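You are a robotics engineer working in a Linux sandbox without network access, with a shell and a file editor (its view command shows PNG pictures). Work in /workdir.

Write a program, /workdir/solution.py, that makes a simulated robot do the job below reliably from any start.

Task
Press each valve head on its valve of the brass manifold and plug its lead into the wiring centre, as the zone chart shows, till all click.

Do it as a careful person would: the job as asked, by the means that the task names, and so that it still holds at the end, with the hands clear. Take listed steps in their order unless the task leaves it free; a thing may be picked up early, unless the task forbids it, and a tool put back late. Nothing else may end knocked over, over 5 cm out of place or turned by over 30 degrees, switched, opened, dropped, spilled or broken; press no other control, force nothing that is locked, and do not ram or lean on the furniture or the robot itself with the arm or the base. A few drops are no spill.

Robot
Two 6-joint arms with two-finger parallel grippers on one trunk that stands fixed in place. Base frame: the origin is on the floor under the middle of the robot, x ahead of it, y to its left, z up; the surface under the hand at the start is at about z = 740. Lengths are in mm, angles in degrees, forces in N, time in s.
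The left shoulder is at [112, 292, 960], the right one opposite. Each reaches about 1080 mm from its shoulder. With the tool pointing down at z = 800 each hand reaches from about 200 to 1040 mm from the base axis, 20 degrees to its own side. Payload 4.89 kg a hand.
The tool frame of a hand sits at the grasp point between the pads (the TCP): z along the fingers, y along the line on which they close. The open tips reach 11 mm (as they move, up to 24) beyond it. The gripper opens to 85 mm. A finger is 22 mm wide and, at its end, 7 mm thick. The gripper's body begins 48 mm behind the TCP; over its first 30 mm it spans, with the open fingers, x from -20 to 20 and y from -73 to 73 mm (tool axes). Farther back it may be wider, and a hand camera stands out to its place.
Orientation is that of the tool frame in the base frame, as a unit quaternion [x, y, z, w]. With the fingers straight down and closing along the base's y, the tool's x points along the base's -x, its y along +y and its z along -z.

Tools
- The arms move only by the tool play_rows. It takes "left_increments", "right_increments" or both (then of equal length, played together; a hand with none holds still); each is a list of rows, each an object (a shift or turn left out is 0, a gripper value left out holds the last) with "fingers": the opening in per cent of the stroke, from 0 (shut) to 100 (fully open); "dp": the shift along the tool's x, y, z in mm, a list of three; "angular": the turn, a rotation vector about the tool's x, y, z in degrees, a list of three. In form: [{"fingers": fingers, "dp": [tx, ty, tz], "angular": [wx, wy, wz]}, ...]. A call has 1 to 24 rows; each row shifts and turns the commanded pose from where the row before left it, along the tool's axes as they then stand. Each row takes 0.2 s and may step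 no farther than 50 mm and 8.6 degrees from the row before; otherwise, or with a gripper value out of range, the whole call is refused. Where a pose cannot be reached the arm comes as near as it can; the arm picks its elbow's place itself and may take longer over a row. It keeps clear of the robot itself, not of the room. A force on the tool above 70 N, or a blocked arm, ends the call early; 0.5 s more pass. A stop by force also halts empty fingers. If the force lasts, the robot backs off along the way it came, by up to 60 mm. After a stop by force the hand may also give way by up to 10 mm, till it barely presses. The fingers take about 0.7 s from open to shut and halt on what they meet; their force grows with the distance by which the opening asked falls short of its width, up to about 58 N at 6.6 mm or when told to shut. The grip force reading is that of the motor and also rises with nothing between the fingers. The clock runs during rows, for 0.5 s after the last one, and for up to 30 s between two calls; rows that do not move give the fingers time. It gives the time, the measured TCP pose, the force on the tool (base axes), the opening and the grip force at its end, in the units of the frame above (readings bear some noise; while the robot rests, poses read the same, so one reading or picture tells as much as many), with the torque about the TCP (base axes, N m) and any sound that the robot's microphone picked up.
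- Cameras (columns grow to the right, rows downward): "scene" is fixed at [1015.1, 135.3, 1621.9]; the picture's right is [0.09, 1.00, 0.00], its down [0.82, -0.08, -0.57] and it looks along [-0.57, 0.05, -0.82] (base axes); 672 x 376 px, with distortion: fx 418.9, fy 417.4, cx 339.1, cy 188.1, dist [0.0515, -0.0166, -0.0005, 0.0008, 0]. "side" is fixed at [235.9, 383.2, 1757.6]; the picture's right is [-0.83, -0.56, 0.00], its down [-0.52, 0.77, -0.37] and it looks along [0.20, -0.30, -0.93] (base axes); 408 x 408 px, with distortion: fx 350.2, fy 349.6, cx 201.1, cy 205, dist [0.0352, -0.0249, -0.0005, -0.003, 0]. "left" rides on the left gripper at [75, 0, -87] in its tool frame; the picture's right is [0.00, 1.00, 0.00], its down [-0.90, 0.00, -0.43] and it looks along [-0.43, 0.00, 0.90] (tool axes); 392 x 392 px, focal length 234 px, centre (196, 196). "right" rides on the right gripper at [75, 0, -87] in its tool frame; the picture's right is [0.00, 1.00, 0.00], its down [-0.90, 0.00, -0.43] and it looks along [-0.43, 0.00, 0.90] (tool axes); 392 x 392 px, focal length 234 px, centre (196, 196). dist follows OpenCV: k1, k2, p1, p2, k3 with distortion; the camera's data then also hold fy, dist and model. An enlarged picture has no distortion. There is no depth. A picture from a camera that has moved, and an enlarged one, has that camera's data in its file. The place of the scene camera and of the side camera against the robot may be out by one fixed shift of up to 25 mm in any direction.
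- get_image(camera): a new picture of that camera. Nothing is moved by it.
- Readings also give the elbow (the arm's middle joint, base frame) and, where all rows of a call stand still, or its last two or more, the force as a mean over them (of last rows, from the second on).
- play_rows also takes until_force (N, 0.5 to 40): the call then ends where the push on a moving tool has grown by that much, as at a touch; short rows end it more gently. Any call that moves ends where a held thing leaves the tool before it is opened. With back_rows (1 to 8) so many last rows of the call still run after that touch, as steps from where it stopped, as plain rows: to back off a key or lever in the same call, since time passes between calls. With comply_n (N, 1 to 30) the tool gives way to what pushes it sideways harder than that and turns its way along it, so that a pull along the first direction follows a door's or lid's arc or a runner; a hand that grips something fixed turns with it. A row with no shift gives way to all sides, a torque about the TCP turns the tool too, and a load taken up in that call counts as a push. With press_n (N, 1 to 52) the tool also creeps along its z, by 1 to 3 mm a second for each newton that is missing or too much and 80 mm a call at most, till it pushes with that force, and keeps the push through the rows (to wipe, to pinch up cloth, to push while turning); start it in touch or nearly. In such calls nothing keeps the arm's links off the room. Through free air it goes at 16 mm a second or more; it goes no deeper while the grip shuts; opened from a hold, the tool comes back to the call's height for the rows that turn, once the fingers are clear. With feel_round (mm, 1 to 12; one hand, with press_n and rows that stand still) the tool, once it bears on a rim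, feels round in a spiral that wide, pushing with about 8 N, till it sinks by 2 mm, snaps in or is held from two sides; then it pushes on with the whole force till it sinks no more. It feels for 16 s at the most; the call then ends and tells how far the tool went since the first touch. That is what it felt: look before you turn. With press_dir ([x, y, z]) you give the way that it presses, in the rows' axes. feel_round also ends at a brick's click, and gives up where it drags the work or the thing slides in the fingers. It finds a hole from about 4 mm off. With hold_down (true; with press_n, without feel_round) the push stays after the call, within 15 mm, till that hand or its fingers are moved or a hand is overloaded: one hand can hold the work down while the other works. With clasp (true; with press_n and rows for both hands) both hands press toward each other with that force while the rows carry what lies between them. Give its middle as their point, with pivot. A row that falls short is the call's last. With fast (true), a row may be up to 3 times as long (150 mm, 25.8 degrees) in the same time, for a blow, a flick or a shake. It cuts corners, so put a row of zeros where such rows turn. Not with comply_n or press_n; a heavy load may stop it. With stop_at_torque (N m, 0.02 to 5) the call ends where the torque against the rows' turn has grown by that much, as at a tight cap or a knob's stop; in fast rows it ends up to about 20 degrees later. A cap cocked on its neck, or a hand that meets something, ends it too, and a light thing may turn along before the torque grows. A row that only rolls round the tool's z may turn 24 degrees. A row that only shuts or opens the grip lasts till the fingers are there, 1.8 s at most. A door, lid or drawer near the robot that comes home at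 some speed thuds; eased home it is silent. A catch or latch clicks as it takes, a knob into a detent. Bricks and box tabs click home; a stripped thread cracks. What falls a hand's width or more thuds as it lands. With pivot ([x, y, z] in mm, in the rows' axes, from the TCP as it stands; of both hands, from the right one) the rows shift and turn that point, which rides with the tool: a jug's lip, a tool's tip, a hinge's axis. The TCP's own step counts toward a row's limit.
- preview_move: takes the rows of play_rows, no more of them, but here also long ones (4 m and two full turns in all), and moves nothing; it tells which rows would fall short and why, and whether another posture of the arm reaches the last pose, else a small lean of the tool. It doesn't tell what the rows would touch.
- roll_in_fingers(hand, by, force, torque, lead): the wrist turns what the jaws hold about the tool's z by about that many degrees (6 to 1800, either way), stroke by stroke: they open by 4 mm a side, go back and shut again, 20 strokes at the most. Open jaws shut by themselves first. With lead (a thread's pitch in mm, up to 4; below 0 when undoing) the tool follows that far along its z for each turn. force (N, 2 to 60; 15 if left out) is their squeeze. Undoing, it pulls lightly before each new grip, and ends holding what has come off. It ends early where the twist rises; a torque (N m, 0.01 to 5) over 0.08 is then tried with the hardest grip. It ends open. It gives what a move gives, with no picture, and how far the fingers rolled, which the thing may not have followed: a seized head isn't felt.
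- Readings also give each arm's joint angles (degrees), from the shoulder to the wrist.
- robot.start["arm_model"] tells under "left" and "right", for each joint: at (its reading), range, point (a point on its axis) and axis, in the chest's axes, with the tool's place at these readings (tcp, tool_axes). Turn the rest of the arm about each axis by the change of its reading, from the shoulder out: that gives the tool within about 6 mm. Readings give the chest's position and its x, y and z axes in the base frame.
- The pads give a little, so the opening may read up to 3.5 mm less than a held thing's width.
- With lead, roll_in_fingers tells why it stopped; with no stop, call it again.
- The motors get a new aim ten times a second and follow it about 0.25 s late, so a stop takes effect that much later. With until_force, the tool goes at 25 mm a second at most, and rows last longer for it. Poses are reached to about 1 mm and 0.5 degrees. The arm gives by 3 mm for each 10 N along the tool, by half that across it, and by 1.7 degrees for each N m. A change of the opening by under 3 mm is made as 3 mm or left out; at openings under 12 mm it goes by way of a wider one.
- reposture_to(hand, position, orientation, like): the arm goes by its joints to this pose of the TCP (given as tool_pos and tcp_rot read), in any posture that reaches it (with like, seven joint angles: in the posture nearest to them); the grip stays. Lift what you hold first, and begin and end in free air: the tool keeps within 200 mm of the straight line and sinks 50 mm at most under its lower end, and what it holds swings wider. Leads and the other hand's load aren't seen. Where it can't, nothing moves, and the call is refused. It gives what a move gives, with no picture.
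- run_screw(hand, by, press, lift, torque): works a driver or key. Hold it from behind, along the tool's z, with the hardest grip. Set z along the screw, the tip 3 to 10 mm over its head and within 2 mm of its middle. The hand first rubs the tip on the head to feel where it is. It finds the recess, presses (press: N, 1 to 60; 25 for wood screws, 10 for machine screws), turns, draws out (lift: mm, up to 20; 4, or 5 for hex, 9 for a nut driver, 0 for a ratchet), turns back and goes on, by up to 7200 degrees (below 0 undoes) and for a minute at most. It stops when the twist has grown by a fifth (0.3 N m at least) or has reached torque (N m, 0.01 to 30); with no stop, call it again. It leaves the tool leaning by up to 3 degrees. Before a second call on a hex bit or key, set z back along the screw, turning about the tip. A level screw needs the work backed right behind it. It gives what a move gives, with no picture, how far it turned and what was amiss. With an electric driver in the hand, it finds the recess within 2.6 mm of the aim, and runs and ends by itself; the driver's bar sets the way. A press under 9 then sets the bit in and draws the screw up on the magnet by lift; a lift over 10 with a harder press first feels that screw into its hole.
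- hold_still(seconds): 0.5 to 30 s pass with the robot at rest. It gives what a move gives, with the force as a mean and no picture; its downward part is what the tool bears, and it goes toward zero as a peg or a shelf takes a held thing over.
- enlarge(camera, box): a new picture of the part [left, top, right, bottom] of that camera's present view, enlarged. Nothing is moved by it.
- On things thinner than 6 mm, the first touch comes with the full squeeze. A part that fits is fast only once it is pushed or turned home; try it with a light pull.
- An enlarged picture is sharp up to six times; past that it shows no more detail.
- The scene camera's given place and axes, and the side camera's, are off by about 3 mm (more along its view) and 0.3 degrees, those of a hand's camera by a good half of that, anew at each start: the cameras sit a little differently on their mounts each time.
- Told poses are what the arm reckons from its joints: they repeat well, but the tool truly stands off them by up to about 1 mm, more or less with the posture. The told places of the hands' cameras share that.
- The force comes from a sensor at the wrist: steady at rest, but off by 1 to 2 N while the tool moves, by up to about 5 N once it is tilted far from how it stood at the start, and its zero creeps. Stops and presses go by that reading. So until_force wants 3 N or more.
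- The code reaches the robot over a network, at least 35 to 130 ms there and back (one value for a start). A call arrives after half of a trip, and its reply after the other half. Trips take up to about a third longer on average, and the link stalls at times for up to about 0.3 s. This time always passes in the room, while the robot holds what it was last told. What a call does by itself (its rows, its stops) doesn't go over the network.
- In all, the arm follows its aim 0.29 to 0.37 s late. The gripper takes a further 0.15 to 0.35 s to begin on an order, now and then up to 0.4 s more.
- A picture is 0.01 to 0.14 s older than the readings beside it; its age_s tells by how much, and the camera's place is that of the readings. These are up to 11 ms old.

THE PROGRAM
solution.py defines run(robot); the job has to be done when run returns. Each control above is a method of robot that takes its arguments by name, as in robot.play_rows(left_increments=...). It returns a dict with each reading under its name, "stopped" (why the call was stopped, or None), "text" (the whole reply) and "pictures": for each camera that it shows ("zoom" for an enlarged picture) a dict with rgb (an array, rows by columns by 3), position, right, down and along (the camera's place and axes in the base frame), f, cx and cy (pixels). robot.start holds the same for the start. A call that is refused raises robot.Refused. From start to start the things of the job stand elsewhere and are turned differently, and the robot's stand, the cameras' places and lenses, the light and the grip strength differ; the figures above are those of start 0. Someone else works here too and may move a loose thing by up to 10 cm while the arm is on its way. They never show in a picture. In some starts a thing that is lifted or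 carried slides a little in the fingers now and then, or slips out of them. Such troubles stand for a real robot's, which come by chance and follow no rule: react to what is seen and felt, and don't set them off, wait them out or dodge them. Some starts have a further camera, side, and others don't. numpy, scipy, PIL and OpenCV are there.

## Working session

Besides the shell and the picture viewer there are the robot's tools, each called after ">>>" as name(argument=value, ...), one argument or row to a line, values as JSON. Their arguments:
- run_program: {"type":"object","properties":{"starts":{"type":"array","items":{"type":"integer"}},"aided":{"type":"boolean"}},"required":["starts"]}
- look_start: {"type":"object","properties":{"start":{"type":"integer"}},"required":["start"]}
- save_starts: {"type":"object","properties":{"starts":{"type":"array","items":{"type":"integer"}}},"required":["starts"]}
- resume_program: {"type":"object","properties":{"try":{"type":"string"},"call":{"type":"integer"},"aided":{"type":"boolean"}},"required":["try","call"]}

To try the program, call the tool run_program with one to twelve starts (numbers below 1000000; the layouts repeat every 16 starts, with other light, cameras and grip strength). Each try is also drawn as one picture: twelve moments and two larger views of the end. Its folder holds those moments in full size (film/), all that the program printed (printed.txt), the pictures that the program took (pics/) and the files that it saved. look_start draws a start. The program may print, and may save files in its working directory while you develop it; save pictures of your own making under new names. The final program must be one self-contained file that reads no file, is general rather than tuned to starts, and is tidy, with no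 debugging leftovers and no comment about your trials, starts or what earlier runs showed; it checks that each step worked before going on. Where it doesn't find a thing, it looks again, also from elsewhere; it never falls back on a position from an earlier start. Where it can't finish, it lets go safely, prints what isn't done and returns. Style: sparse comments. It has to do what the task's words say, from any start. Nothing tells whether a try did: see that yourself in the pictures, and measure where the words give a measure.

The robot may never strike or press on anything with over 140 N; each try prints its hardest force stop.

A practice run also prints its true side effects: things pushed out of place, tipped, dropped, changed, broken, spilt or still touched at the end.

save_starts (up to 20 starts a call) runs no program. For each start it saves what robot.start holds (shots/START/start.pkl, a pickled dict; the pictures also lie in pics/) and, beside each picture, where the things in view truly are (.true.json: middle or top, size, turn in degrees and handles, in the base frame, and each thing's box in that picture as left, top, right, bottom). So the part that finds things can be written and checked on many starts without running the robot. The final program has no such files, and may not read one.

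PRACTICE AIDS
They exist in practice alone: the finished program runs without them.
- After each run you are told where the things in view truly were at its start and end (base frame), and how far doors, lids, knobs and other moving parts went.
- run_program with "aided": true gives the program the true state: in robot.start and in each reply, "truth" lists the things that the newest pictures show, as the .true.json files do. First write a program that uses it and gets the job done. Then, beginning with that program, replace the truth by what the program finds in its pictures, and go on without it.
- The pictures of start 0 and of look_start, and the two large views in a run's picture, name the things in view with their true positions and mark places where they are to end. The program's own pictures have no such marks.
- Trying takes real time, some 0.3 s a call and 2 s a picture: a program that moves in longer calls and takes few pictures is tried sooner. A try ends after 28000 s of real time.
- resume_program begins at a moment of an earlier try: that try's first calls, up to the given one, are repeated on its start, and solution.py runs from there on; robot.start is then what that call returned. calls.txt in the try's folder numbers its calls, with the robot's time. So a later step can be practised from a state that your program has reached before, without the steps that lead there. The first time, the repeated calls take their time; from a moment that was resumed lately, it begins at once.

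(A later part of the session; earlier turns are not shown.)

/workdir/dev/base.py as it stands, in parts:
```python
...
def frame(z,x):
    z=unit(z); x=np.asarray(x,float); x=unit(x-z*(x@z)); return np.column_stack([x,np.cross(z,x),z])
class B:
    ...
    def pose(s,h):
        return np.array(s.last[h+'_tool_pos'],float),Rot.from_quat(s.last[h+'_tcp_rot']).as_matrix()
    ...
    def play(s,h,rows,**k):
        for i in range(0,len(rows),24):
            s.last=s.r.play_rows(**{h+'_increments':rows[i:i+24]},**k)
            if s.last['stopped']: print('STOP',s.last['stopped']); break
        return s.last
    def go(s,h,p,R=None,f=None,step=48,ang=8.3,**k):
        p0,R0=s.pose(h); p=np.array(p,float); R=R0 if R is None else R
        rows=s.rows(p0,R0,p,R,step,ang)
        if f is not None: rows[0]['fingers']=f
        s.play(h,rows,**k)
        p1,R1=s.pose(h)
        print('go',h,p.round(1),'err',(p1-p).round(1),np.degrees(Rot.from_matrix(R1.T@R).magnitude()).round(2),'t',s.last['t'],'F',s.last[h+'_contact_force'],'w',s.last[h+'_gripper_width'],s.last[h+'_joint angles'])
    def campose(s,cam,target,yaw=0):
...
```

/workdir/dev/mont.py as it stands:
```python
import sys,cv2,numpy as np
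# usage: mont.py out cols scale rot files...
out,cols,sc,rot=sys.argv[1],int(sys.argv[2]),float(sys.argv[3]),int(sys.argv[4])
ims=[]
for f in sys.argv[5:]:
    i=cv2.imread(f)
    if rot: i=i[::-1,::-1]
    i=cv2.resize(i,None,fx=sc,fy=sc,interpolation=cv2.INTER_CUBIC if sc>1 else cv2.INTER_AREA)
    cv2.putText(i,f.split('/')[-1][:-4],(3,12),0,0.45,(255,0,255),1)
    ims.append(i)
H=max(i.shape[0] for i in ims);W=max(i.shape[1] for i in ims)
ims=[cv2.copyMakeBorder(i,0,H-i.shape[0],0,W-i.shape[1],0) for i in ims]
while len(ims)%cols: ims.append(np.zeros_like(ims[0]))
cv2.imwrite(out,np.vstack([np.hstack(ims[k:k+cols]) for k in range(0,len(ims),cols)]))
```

View /workdir/tmp/a.png

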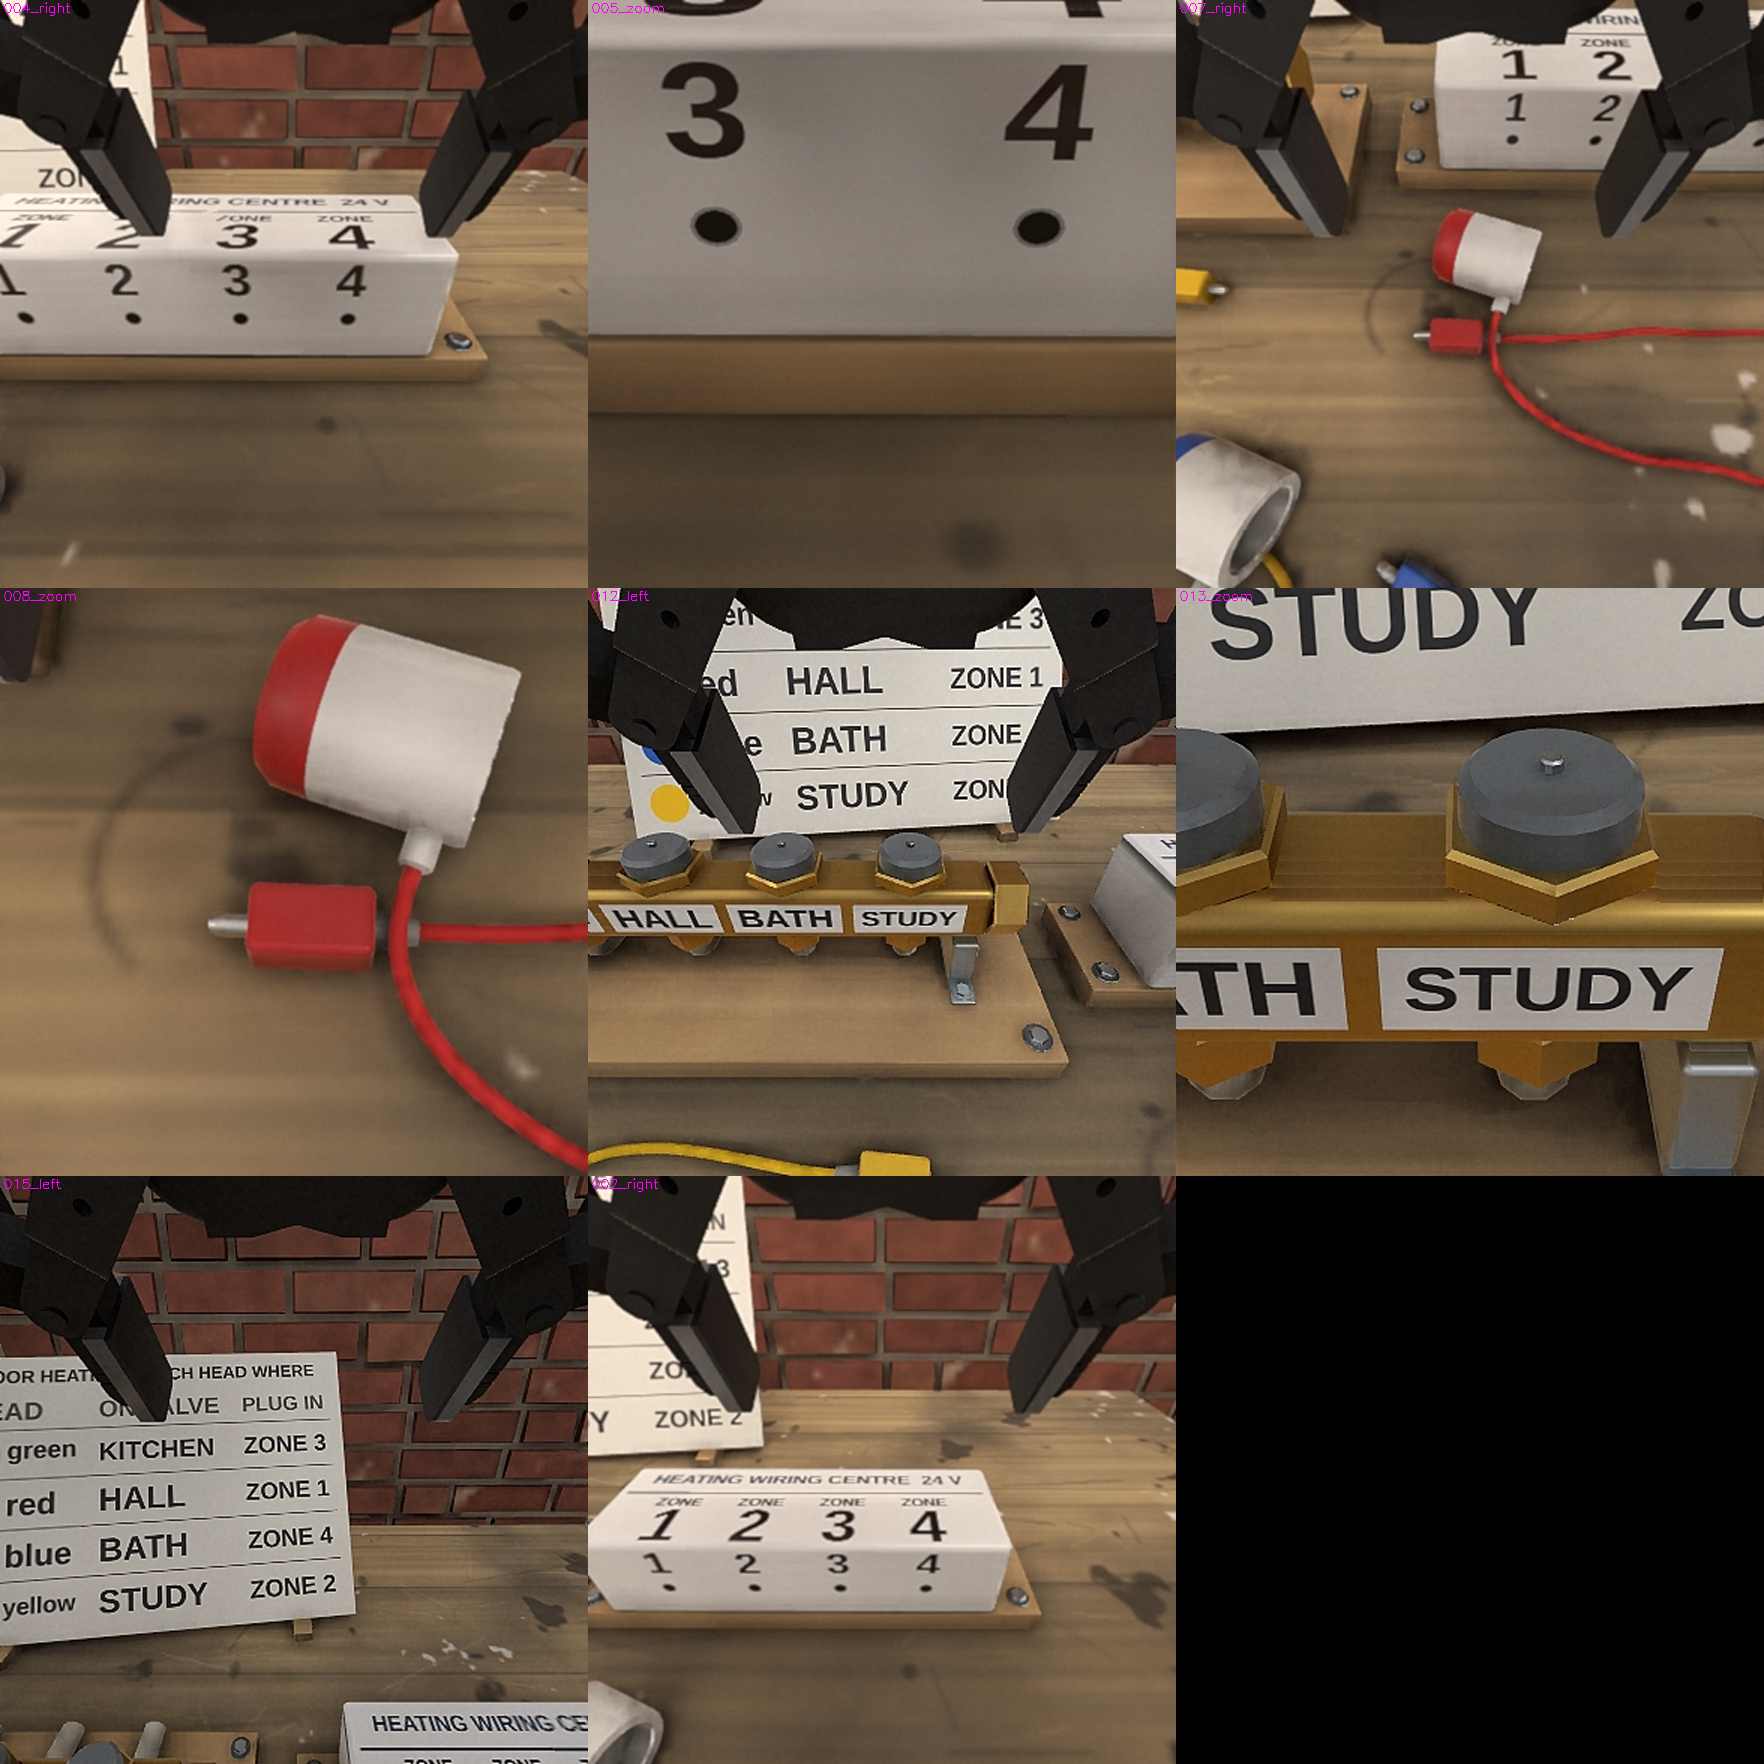

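```bash
cd /workdir; cat > dev/e2.py <<'E'
def run(robot):
    b=B(robot)
    D=frame([0,0,-1],[-1,0,0])
    def shot(h,zoom=None):
        robot.get_image(camera=h)
        if zoom: robot.enlarge(camera=h,box=zoom)
    for cam,tg in [([480,-150,900],[600,-130,790]),([470,-60,880],[600,-130,800]),([500,-230,880],[600,-130,800]),([590,-120,1020],[660,-120,800])]:
        p,R=b.campose(np.array(cam,float),tg)
        b.go('right',p,R); shot('right',[60,30,330,300])
    b.go('right',[500,-350,1000],D)
    for cam,tg in [([490,210,950],[640,210,840]),([500,100,940],[640,210,840]),([500,320,940],[640,210,840]),([590,210,1050],[660,210,800])]:
        p,R=b.campose(np.array(cam,float),tg)
        b.go('left',p,R); shot('left',[60,30,330,300])
    for f in (100,60,25,0):
        b.play('left',[{'fingers':f}]); print(b.last['left_gripper_width']); shot('left')
    p,R=b.campose(np.array([450,200,1100.]),[860,200,1000]); b.go('left',p,R,f=100); shot('left')
    # side view of the left gripper from the right hand
    b.go('left',[500,100,950],D)
    p,R=b.campose(np.array([500,-200,1040.]),[500,100,1040]); b.go('right',p,R); shot('right')
    b.go('left',[500,100,950],frame([0,0,-1],[0,1,0]),f=50); shot('right')
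    b.go('left',[500,100,950],frame([0,0,-1],[0,1,0]),f=100); b.play('left',[{}]*3); shot('right')
    b.play('left',[{'fingers':20}]); shot('right')
E
cat dev/base.py dev/e2.py > solution.py
```

```text
(no output)
```

>>> run_program(
  starts=[0],
)

```text
start 0: the program ran to its end; ended at 42 s after 45 calls; force stops 0; side effects: none; picture: runs/003_start0/film.png
truly, at the start (base frame, mm): green valve lead middle [416.0, 373.0, 745.0]; green valve head middle [392.0, 198.0, 761.0], turned 1.0 degrees; green zone plug middle [349.0, 294.0, 748.0], turned 159.0 degrees; red valve lead middle [454.0, -135.0, 744.0]; red valve head middle [532.0, -9.0, 761.0], turned 158.0 degrees; red zone plug middle [487.0, 7.0, 748.0], turned -2.0 degrees; blue valve lead middle [298.0, -46.0, 727.0]; blue valve head middle [409.0, 109.0, 762.0], turned -21.0 degrees; blue zone plug middle [374.0, 18.0, 748.0], turned -28.0 degrees; yellow valve lead middle [434.0, 231.0, 745.0]; yellow valve head middle [315.0, 101.0, 762.0], turned 114.0 degrees; yellow zone plug middle [517.0, 166.0, 748.0], turned 175.0 degrees
truly, at the end (base frame, mm): green valve lead middle [416.0, 373.0, 745.0]; green valve head middle [392.0, 198.0, 761.0], turned 1.0 degrees; green zone plug middle [349.0, 294.0, 748.0], turned 159.0 degrees; red valve lead middle [454.0, -135.0, 744.0]; red valve head middle [532.0, -9.0, 761.0], turned 158.0 degrees; red zone plug middle [487.0, 7.0, 748.0], turned -2.0 degrees; blue valve lead middle [298.0, -46.0, 727.0]; blue valve head middle [409.0, 109.0, 762.0], turned -21.0 degrees; blue zone plug middle [374.0, 18.0, 748.0], turned -28.0 degrees; yellow valve lead middle [434.0, 231.0, 745.0]; yellow valve head middle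 [315.0, 101.0, 762.0], turned 114.0 degrees; yellow zone plug middle [517.0, 166.0, 748.0], turned 175.0 degrees; zone chart middle [855.0, 201.0, 876.0], turned -84.0 degrees
go right [ 581.1 -133.2  848.1] err [-1.   0.2  0.4] 0.16 t 1.9 F [0.0, 0.3, 1.1] w 85.2 [17.0, 23.0, 0.0, 120.8, 166.0, 92.8, 7.1]
go right [ 568.5 -113.   853.8] err [ 0.5  0.2 -0.6] 0.27 t 4.0 F [0.4, 0.0, 1.0] w 85.2 [29.9, 28.3, 0.0, 116.8, 166.3, 120.1, 52.6]
go right [ 578.7 -151.3  851.8] err [ 0.1 -0.3  0.1] 0.61 t 6.7 F [0.4, 1.1, 1.1] w 85.2 [4.9, 22.7, 0.0, 129.5, 179.8, 68.4, -35.0]
go right [ 652.4 -120.   923.6] err [-0.4 -0.1  0.7] 0.24 t 9.2 F [-0.4, -0.1, -0.5] w 85.2 [14.5, 30.8, 0.0, 81.3, 104.6, 88.0, 14.5]
go right [ 500. -350. 1000.] err [-0.1 -0.3 -1.3] 0.43 t 11.3 F [0.1, 0.2, 0.1] w 85.2 [-8.7, -5.6, 0.0, 116.9, 111.4, 89.6, -8.7]
go left [597.2 210.  908.9] err [-0.1  0.2 -0.1] 0.26 t 13.5 F [-0.2, 0.7, -0.2] w 85.2 [9.9, 14.6, 0.0, 124.4, 166.8, 94.6, 8.6]
go left [587.6 168.8 912.1] err [ 0.5 -0.7  0.4] 0.33 t 15.4 F [-2.1, 1.1, -1.2] w 85.2 [24.6, 20.7, 0.0, 114.8, 153.6, 121.1, 57.9]
go left [587.6 251.2 912.1] err [-0.1  0.5 -0.6] 0.19 t 18.3 F [2.2, -0.6, 0.1] w 85.2 [-7.3, 10.7, 0.0, 132.4, 169.6, 65.6, -39.6]
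go left [649.  210.  951.4] err [-0.5  0.2 -0.3] 0.29 t 20.9 F [1.0, 0.1, 0.1] w 85.2 [6.8, 25.8, 0.0, 84.5, 100.3, 88.9, 6.8]
85.2
51.2
21.2
0.0
go left [ 564.8  200.  1103.1] err [1.3 0.6 0.1] 0.16 t 28.7 F [0.5, 1.3, -0.6] w 85.2 [14.2, -5.0, 0.0, 126.3, 171.2, 100.8, 9.0]
go left [500. 100. 950.] err [-0.9 -1.1  0.1] 0.34 t 30.9 F [0.6, -0.1, 0.2] w 85.2 [22.0, 11.2, 0.0, 106.9, 117.9, 90.2, 22.2]
go right [ 500.   -89.2 1070.2] err [-0.8 -0.7  1.1] 0.54 t 34.3 F [1.2, 0.0, -0.3] w 85.2 [-3.0, -0.6, 0.0, 121.0, 114.0, 25.5, -97.6]
go left [500. 100. 950.] err [0.4 0.3 0.2] 0.11 t 37.3 F [0.9, -0.1, 0.6] w 42.0 [21.7, 11.1, 0.0, 107.0, 118.1, 89.9, -68.3]
go left [500. 100. 950.] err [0.4 0.2 0.2] 0.11 t 39.0 F [0.6, -0.1, 0.8] w 85.2 [21.7, 11.1, 0.0, 107.0, 118.1, 89.9, -68.3]
```

```bash
cd /workdir; P=runs/003_start0/pics; ls $P/*.png | xargs -n1 basename | tr '\n' ' '; python3 dev/mont.py tmp/a.png 4 1 1 $(ls $P/*_zoom.png) $(ls $P/*_left.png | tail -5) $(ls $P/*_right.png | tail -3)
```

```text
000_left.png 000_right.png 000_scene.png 000_side.png 002_right.png 003_zoom.png 005_right.png 006_zoom.png 009_right.png 010_zoom.png 012_right.png 013_zoom.png 017_left.png 018_zoom.png 020_left.png 021_zoom.png 023_left.png 024_zoom.png 027_left.png 028_zoom.png 030_left.png 032_left.png 035_left.png 037_left.png 039_left.png 043_right.png 046_right.png 049_right.png 051_right.png 
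```

View /workdir/tmp/a.png

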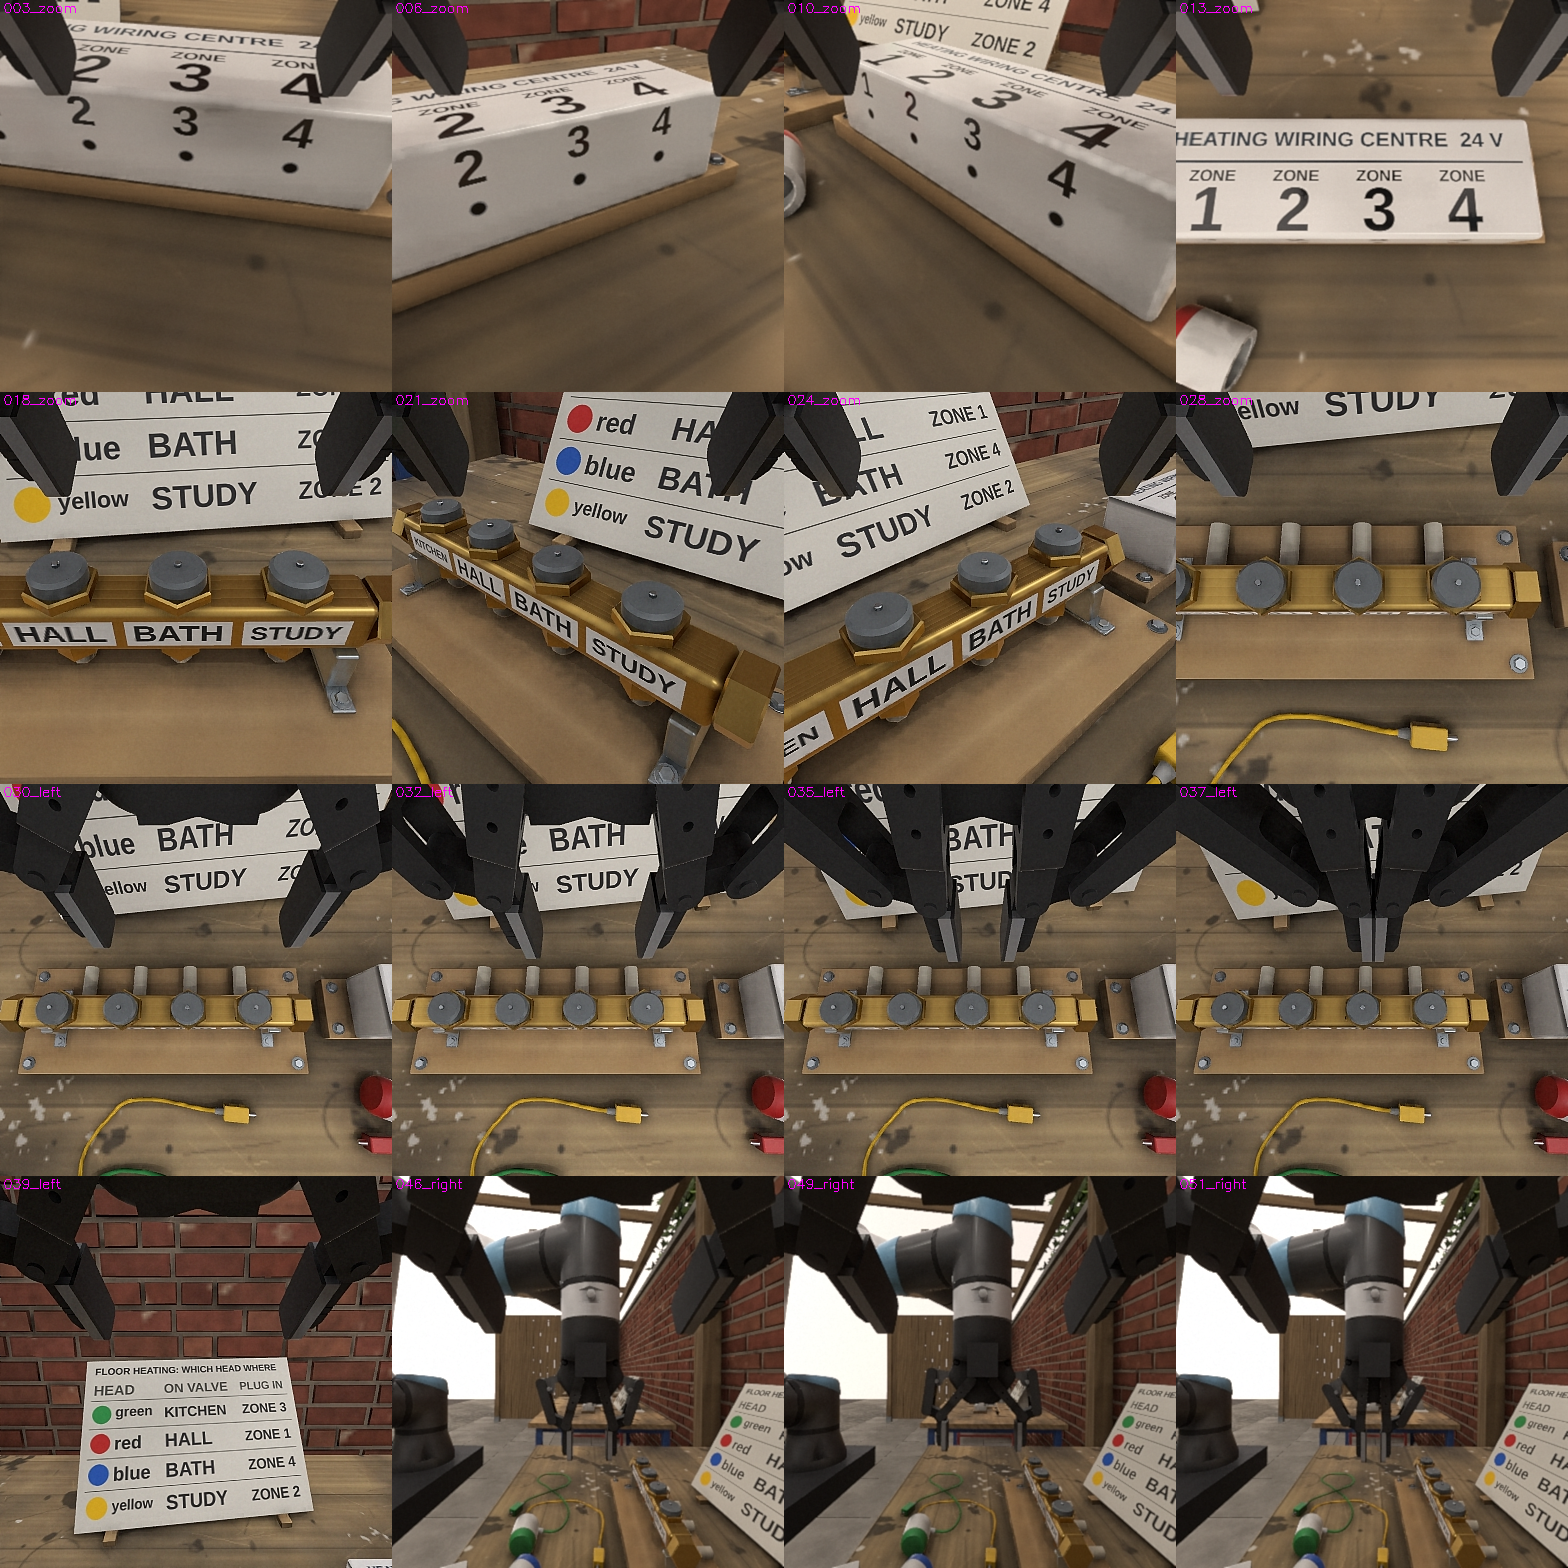

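```bash
cd /workdir; cat > dev/geo.py <<'E'
import json,cv2,numpy as np
def load(f):
    c=json.load(open(f+'.json')); c={k:(np.array(v) if isinstance(v,list) else v) for k,v in c.items()}
    c['rgb']=cv2.imread(f+'.png')[:,:,::-1].copy(); return c
def ray(c,u,v):
    d=c['along']+c['right']*(u+.5-c['cx'])/c['f']+c['down']*(v+.5-c['cy'])/c['f']; return d/np.linalg.norm(d)
def tri(obs):
    A=np.zeros((3,3));b=np.zeros(3)
    for c,u,v in obs:
        d=ray(c,u,v);M=np.eye(3)-np.outer(d,d);A+=M;b+=M@c['position']
    x=np.linalg.solve(A,b)
    return x,[round(float(np.linalg.norm(np.cross(x-c['position'],ray(c,u,v)))),2) for c,u,v in obs]
def plane(c,u,v,z):
    d=ray(c,u,v);return c['position']+d*(z-c['position'][2])/d[2]
def proj(c,P):
    q=np.asarray(P,float)-c['position'];z=q@c['along']
    return np.stack([c['cx']-.5+c['f']*(q@c['right'])/z,c['cy']-.5+c['f']*(q@c['down'])/z],-1)
E
cat > tmp/g.py <<'E'
import sys; sys.path.insert(0,'dev')
from geo import *
np.set_printoptions(precision=1,suppress=True)
P='runs/003_start0/pics/'
def o(n,x,y,ref=None):
    c=load(P+n);u,v=391-x%392,391-y%392
    if ref:
        g=c['rgb'].mean(2)[v-9:v+10,u-9:u+10]; w=np.clip((np.median(g)-g)-20,0,None); yy,xx=np.mgrid[-9:10,-9:10]
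        u,v=u+(w*xx).sum()/w.sum(),v+(w*yy).sum()/w.sum()
    return c,u,v
for a in [[(89,144),(478,208),(913,138)],[(186,156),(579,178),(972,171)],[(290,168),(658,156),(1056,218)]]:
    print('socket',*tri([o(n,*p,1) for n,p in zip(['003_zoom','006_zoom','010_zoom'],a)]))
for a in [[(55,563),(490,526),(878,607),(1260,582)],[(178,563),(559,556),(984,561),(1358,582)],[(299,562),(652,594),(1058,534),(1457,582)]]:
    print('pin',*tri([o(n,*p) for n,p in zip(['018_zoom','021_zoom','024_zoom','028_zoom'],a)]))
c=load(P+'013_zoom')
for z in (800,805,810): print(z,[plane(c,391-x%392,391-y,z) for x,y in [(1527,121),(1543,243),(1180,243),(1206,210),(1293,210),(1379,210),(1466,210)]])
c=load(P+'028_zoom')
print('board',[plane(c,391-x%392,391-y%392,755) for x,y in [(1518,526),(1534,678),(1180,679)]])
print('disc',[plane(c,391-x%392,391-y%392,842) for x,y in [(1335,583),(1382,583)]])
# rectified views
def rect(c,o,ex,ey,w,h,s):
    yy,xx=np.mgrid[:int(h*s),:int(w*s)]/s
    uv=proj(c,np.array(o)+xx[...,None]*np.array(ex)+yy[...,None]*np.array(ey)).astype('f4')
    return cv2.remap(c['rgb'],uv[...,0],uv[...,1],cv2.INTER_CUBIC)
E
python3 tmp/g.py
```

```text
socket [599.8 -74.5 786. ] [0.16, 0.25, 0.13]
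socket [ 599.8 -125.5  785.7] [0.1, 0.17, 0.09]
socket [ 599.7 -176.4  785.5] [0.04, 0.12, 0.08]
pin [623.7 280.5 837.3] [1.11, 0.84, 0.69, 1.18]
pin [624.1 217.4 837.1] [0.82, 1.25, 0.68, 1.29]
pin [623.8 155.3 837. ] [1.44, 0.95, 2.0, 0.81]
800 [array([ 681.2, -230.9,  800. ]), array([ 598.1, -229.2,  800. ]), array([598.5,   0.1, 800. ]), array([619.2, -13.4, 800. ]), array([619.1, -70. , 800. ]), array([ 619. , -125.9,  800. ]), array([ 618.9, -182.4,  800. ])]
805 [array([ 679.2, -228.4,  805. ]), array([ 597.9, -226.8,  805. ]), array([598.3,  -2.6, 805. ]), array([618.5, -15.8, 805. ]), array([618.4, -71.1, 805. ]), array([ 618.3, -125.8,  805. ]), array([ 618.2, -181. ,  805. ])]
810 [array([ 677.1, -225.9,  810. ]), array([ 597.7, -224.3,  810. ]), array([598.1,  -5.4, 810. ]), array([617.9, -18.2, 810. ]), array([617.8, -72.2, 810. ]), array([ 617.7, -125.6,  810. ]), array([ 617.6, -179.6,  810. ])]
board [array([687.4,  74.9, 755. ]), array([557.3,  76.7, 755. ]), array([555.9, 365. , 755. ])]
disc [array([621.4, 231.8, 842. ]), array([621.5, 202.7, 842. ])]
```

```bash
cd /workdir; cat > dev/e3.py <<'E'
def run(robot):
    b=B(robot)
    L=open('log.txt','w')
    def pr(tag,h='right'):
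        r=b.last
        extra={k:v for k,v in r.items() if not any(w in k for w in('left_','right_','chest','text','pictures','truth','allow'))}
        print(tag,r[h+'_tool_pos'],r[h+'_tcp_rot'],r[h+'_contact_force'],r[h+'_torque'],r[h+'_gripper_width'],r[h+'_gripper_force'],extra,file=L,flush=True)
    D=frame([0,0,-1],[-1,0,0])
    b.go('right',[400,-50,900],D); pr('a')
    for i in range(2): b.play('right',[{}]); pr('zero')
    for i in range(4): b.play('right',[{'dp':[0,0.3,0]}]); pr('+.3')
    for i in range(4): b.play('right',[{'dp':[0,-0.3,0]}]); pr('-.3')
    for i in range(2):
        b.play('right',[{'dp':[0,10,0]}]); pr('+10')
        b.play('right',[{'dp':[0,-10,0]}]); pr('-10')
    a=np.array([np.cos(np.radians(62)),np.sin(np.radians(62)),0]); t=np.radians(12)
    R=frame(a*np.sin(t)+[0,0,-np.cos(t)],-a); c=np.array([374,18,748.])
    p=c-a*2-R[:,2]*15.5
    b.go('right',p+[0,0,40],R,f=45); robot.get_image(camera='right')
    b.go('right',p,R,until_force=6); pr('down')
    b.play('right',[{'fingers':0}]); pr('shut')
    p0,R0=b.pose('right'); off=R0.T@(c-p0)
    robot.enlarge(camera='right',box=[131,190,261,320])
    b.go('right',p+[0,0,90]); pr('up')
    robot.enlarge(camera='right',box=[131,190,261,320])
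    a=np.array([1.,0,0]); R=frame(a*np.sin(t)+[0,0,-np.cos(t)],-a)
    s=np.array([599.7,-176.4,785.6])
    b.go('right',s-a*60-R@off+[0,0,50],R); pr('over')
    b.go('right',s-a*32-R@off,R); pr('front')
    b.go('right',s-a*32-R@off,R); pr('front')
    robot.enlarge(camera='right',box=[131,190,261,320])
    p,Rl=b.campose(np.array([520,30,860.]),[580,-176,800]); b.go('left',p+[0,150,100],Rl);  b.go('left',p,Rl)
    robot.enlarge(camera='left',box=[151,151,241,241])
    d=(R.T@a)
    for i in range(14):
        b.play('right',[{'dp':(d*2).tolist()}]); pr('push')
        if abs(b.last['right_contact_force'][0])>45 or 'click' in b.last['text']: break
        if i in (4,7): robot.enlarge(camera='left',box=[151,151,241,241])
    print(b.last['text'])
    robot.enlarge(camera='right',box=[131,190,261,320])
    robot.enlarge(camera='left',box=[151,151,241,241])
    b.play('right',[{'fingers':40}]); pr('open')
    b.go('right',b.pose('right')[0]+[-10,0,50])
    robot.enlarge(camera='left',box=[151,151,241,241])
    robot.get_image(camera='right')
E
sed -i "s/^        print('go',h/        if 0: print('go',h/" dev/base.py; cat dev/base.py dev/e3.py > solution.py
```

```text
(no output)
```

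>>> run_program(
  starts=[0],
)

```text
start 0: the program ran to its end; ended at 49 s after 51 calls; force stops 0; side effects: none; picture: runs/004_start0/film.png
truly, at the start (base frame, mm): green valve lead middle [416.0, 373.0, 745.0]; green valve head middle [392.0, 198.0, 761.0], turned 1.0 degrees; green zone plug middle [349.0, 294.0, 748.0], turned 159.0 degrees; red valve lead middle [454.0, -135.0, 744.0]; red valve head middle [532.0, -9.0, 761.0], turned 158.0 degrees; red zone plug middle [487.0, 7.0, 748.0], turned -2.0 degrees; blue valve lead middle [298.0, -46.0, 727.0]; blue valve head middle [409.0, 109.0, 762.0], turned -21.0 degrees; blue zone plug middle [374.0, 18.0, 748.0], turned -28.0 degrees; yellow valve lead middle [434.0, 231.0, 745.0]; yellow valve head middle [315.0, 101.0, 762.0], turned 114.0 degrees; yellow zone plug middle [517.0, 166.0, 748.0], turned 175.0 degrees
truly, at the end (base frame, mm): green valve lead middle [416.0, 373.0, 745.0]; green valve head middle [392.0, 198.0, 761.0], turned 1.0 degrees; green zone plug middle [349.0, 294.0, 748.0], turned 159.0 degrees; red valve lead middle [454.0, -135.0, 744.0]; red valve head middle [532.0, -9.0, 761.0], turned 158.0 degrees; red zone plug middle [487.0, 7.0, 748.0], turned -2.0 degrees; blue valve lead middle [373.0, -100.0, 762.0]; blue valve head middle [409.0, 109.0, 762.0], turned -21.0 degrees; blue zone plug middle [586.0, -175.0, 785.0], turned -90.0 degrees; yellow valve lead middle [434.0, 231.0, 745.0]; yellow valve head middle [315.0, 101.0, 762.0], turned 114.0 degrees; yellow zone plug middle [517.0, 166.0, 748.0], turned 175.0 degrees; zone chart middle [855.0, 201.0, 876.0], turned -84.0 degrees
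STOP stopped in row 1 (right hand): the force on the tool changed by as much as was asked; the commanded pose now lies on the row's line, as far along as the tool got
t: 45.2
left_tool_pos: [552.1, -80.4, 859.3]
left_tcp_rot: [0.544, 0.73, -0.249, 0.331]
left_contact_force: [5.4, -0.5, 1.1]
left_torque: [0.2, 0.45, -0.49]
left_gripper_width: 85.2
left_gripper_force: 0.0
left_joint angles: [22.3, 36.9, 0.0, 113.2, 185.7, 53.9, -39.2]
left_elbow: [293.9, 316.9, 1300.0]
right_tool_pos: [580.3, -175.0, 803.0]
right_tcp_rot: [0.001, 0.996, 0.0, 0.092]
right_contact_force: [-32.3, 2.0, 2.6]
right_torque: [-0.04, 0.31, -0.17]
right_gripper_width: 16.0
right_gripper_force: 57.7
right_joint angles: [12.7, 26.6, 0.0, 117.5, 154.4, 92.3, 12.6]
right_elbow: [244.0, -370.8, 1339.9]
right joints allow a turn about the tool's z of: [160.0, -180.0]
chest position: [-0.7, -0.1, 960.1]
chest axes: [[1.0, 0.0, 0.0008], [0.0, 1.0, 0.0], [-0.0008, 0.0, 1.0]]
```

```bash
cd /workdir; R=$(ls -d runs/* | tail -1); ls $R; cat $R/log.txt log.txt; python3 dev/mont.py tmp/a.png 4 1 1 $(ls $R/pics/*.png | tail -n +5)
```

```text
calls.txt
film
film.png
log.txt
pics
printed.txt
solution.py
a [399.6, -50.0, 900.2] [0.0, 1.0, 0.0, 0.002] [0.0, 0.1, 0.1] [0.0, 0.01, -0.02] 85.2 0.0 {'stopped': None, 't': 1.7}
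zero [399.6, -49.8, 900.4] [0.0, 1.0, 0.0, 0.0] [0.0, 0.2, 0.2] [-0.01, 0.01, -0.02] 85.2 0.1 {'stopped': None, 't': 2.7}
zero [399.6, -49.8, 900.3] [0.0, 1.0, 0.0, 0.0] [0.1, 0.0, -0.2] [0.01, 0.02, -0.02] 85.2 0.0 {'stopped': None, 't': 3.6}
+.3 [399.6, -49.8, 900.3] [0.0, 1.0, 0.0, 0.0] [0.1, 0.1, 0.0] [0.0, 0.01, -0.02] 85.2 0.0 {'stopped': None, 't': 4.5}
+.3 [399.5, -48.8, 900.4] [0.0, 1.0, 0.0, 0.001] [-0.3, -0.1, 0.1] [0.02, -0.03, -0.01] 85.2 0.0 {'stopped': None, 't': 5.5}
+.3 [399.5, -48.8, 900.4] [0.0, 1.0, 0.0, 0.0] [0.0, -0.2, 0.2] [0.04, 0.02, -0.02] 85.2 0.1 {'stopped': None, 't': 6.4}
+.3 [399.5, -48.8, 900.4] [0.0, 1.0, 0.0, 0.0] [0.4, 0.1, 0.1] [0.01, 0.07, -0.01] 85.2 0.1 {'stopped': None, 't': 7.3}
-.3 [399.5, -48.8, 900.4] [0.0, 1.0, 0.0, 0.0] [0.1, 0.1, -0.1] [0.01, 0.03, -0.01] 85.2 0.1 {'stopped': None, 't': 8.3}
-.3 [399.5, -48.8, 900.4] [0.0, 1.0, 0.0, 0.001] [0.3, -0.1, -0.1] [0.04, 0.05, -0.02] 85.2 0.0 {'stopped': None, 't': 9.2}
-.3 [399.5, -48.8, 900.4] [0.0, 1.0, 0.0, 0.0] [-0.1, 0.2, 0.4] [-0.01, -0.01, -0.01] 85.2 0.0 {'stopped': None, 't': 10.2}
-.3 [399.6, -50.0, 900.6] [0.0, 1.0, 0.0, 0.0] [0.0, 0.0, 0.0] [0.01, 0.01, -0.02] 85.2 0.0 {'stopped': None, 't': 11.1}
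+10 [399.4, -39.7, 900.0] [0.0, 1.0, 0.0, 0.0] [0.0, -0.2, 0.1] [0.03, 0.01, -0.01] 85.2 0.0 {'stopped': None, 't': 12.0}
-10 [399.6, -49.8, 899.9] [0.0, 1.0, 0.001, 0.001] [0.0, 0.2, 0.3] [-0.03, 0.02, -0.01] 85.2 0.0 {'stopped': None, 't': 13.0}
+10 [399.4, -40.0, 899.8] [0.0, 1.0, 0.0, 0.0] [0.0, -0.4, 0.4] [0.08, 0.0, -0.01] 85.2 0.0 {'stopped': None, 't': 13.9}
-10 [399.6, -49.6, 900.4] [0.0, 1.0, 0.001, 0.001] [0.0, -0.1, 0.1] [0.02, 0.01, -0.01] 85.2 0.1 {'stopped': None, 't': 14.8}
down [371.4, 13.4, 764.7] [-0.511, 0.853, 0.052, 0.091] [0.5, 0.5, 1.5] [-0.03, 0.07, 0.0] 38.4 0.2 {'stopped': "stopped in row 1 (right hand): the force on the tool changed by as much as was asked; the commanded pose now lies on the row's line, as far along as the tool got", 't': 19.9, 'stopped in row 1 (right hand)': "the force on the tool changed by as much as was asked; the commanded pose now lies on the row's line, as far along as the tool got"}
shut [371.2, 13.5, 766.5] [-0.511, 0.853, 0.053, 0.091] [-1.1, -0.2, 4.4] [0.08, 0.08, 0.02] 16.0 57.1 {'stopped': None, 't': 21.4}
up [371.9, 13.0, 851.3] [-0.511, 0.853, 0.052, 0.091] [0.7, 0.3, 0.3] [-0.04, 0.09, 0.02] 16.0 57.7 {'stopped': None, 't': 22.7}
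over [535.2, -176.1, 853.4] [-0.002, 0.995, -0.001, 0.104] [-0.4, 0.0, 1.3] [0.0, 0.01, 0.01] 16.0 57.9 {'stopped': None, 't': 25.1}
front [561.5, -175.5, 803.5] [0.002, 0.994, 0.003, 0.105] [-0.1, 0.4, 1.4] [-0.05, 0.05, -0.01] 16.0 57.8 {'stopped': None, 't': 26.2}
front [562.5, -176.7, 804.6] [-0.002, 0.995, -0.001, 0.105] [0.0, 0.5, 0.7] [-0.07, 0.05, -0.03] 16.0 57.6 {'stopped': None, 't': 27.2}
push [564.7, -176.3, 804.5] [-0.002, 0.995, -0.001, 0.105] [0.0, 0.0, 0.2] [-0.01, 0.02, 0.01] 16.0 57.4 {'stopped': None, 't': 32.8}
push [566.5, -176.7, 804.3] [-0.002, 0.995, -0.001, 0.105] [-0.3, 0.8, 0.8] [-0.11, 0.0, -0.01] 16.0 58.2 {'stopped': None, 't': 33.8}
push [568.9, -176.0, 804.2] [-0.002, 0.995, -0.001, 0.105] [0.0, 0.6, 0.7] [-0.07, 0.03, -0.01] 16.0 57.7 {'stopped': None, 't': 34.7}
push [570.8, -176.2, 804.4] [-0.002, 0.995, -0.001, 0.105] [-0.3, 0.6, 0.4] [-0.09, 0.0, -0.01] 16.0 57.4 {'stopped': None, 't': 35.6}
push [571.6, -175.4, 802.8] [-0.004, 0.995, 0.001, 0.101] [-1.7, 2.5, -2.3] [0.08, 0.26, 0.09] 16.0 57.6 {'stopped': None, 't': 36.6}
push [572.8, -175.4, 802.8] [-0.003, 0.995, 0.0, 0.098] [-6.8, 1.8, -2.7] [0.01, 0.32, 0.05] 16.0 57.5 {'stopped': None, 't': 37.6}
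push [573.4, -175.4, 803.1] [-0.003, 0.995, 0.001, 0.098] [-9.2, 3.4, -2.6] [0.05, 0.28, 0.1] 16.0 57.6 {'stopped': None, 't': 38.5}
push [574.7, -175.4, 802.8] [-0.002, 0.995, 0.0, 0.096] [-13.0, 1.8, -1.6] [0.0, 0.39, 0.04] 16.0 57.8 {'stopped': None, 't': 39.5}
push [575.1, -175.4, 802.9] [-0.002, 0.995, 0.0, 0.095] [-15.6, 1.3, -0.5] [-0.01, 0.37, 0.04] 16.0 57.3 {'stopped': None, 't': 40.5}
push [575.9, -175.3, 803.0] [-0.002, 0.996, 0.0, 0.093] [-20.1, 1.9, 0.3] [-0.03, 0.4, 0.03] 16.0 57.7 {'stopped': None, 't': 41.4}
push [579.7, -175.2, 802.8] [-0.003, 0.996, 0.001, 0.094] [-16.3, 2.5, -0.7] [-0.02, 0.35, 0.05] 16.0 57.2 {'stopped': None, 't': 42.4, 'heard': 'snap'}
push [580.2, -175.1, 802.8] [-0.001, 0.996, 0.0, 0.094] [-21.9, 1.8, 0.6] [0.0, 0.32, -0.05] 16.0 57.5 {'stopped': None, 't': 43.3}
push [580.2, -175.1, 802.9] [0.0, 0.996, 0.0, 0.093] [-26.2, 1.4, 1.4] [0.02, 0.32, -0.1] 16.0 57.7 {'stopped': None, 't': 44.2}
push [580.3, -175.0, 803.0] [0.001, 0.996, 0.0, 0.092] [-32.3, 2.0, 2.6] [-0.04, 0.31, -0.17] 16.0 57.7 {'stopped': None, 't': 45.2}
open [580.3, -175.0, 803.0] [0.001, 0.996, 0.0, 0.092] [-0.2, 0.2, 1.0] [-0.03, 0.01, -0.01] 33.6 0.0 {'stopped': None, 't': 47.5}cat: log.txt: No such file or directory
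```

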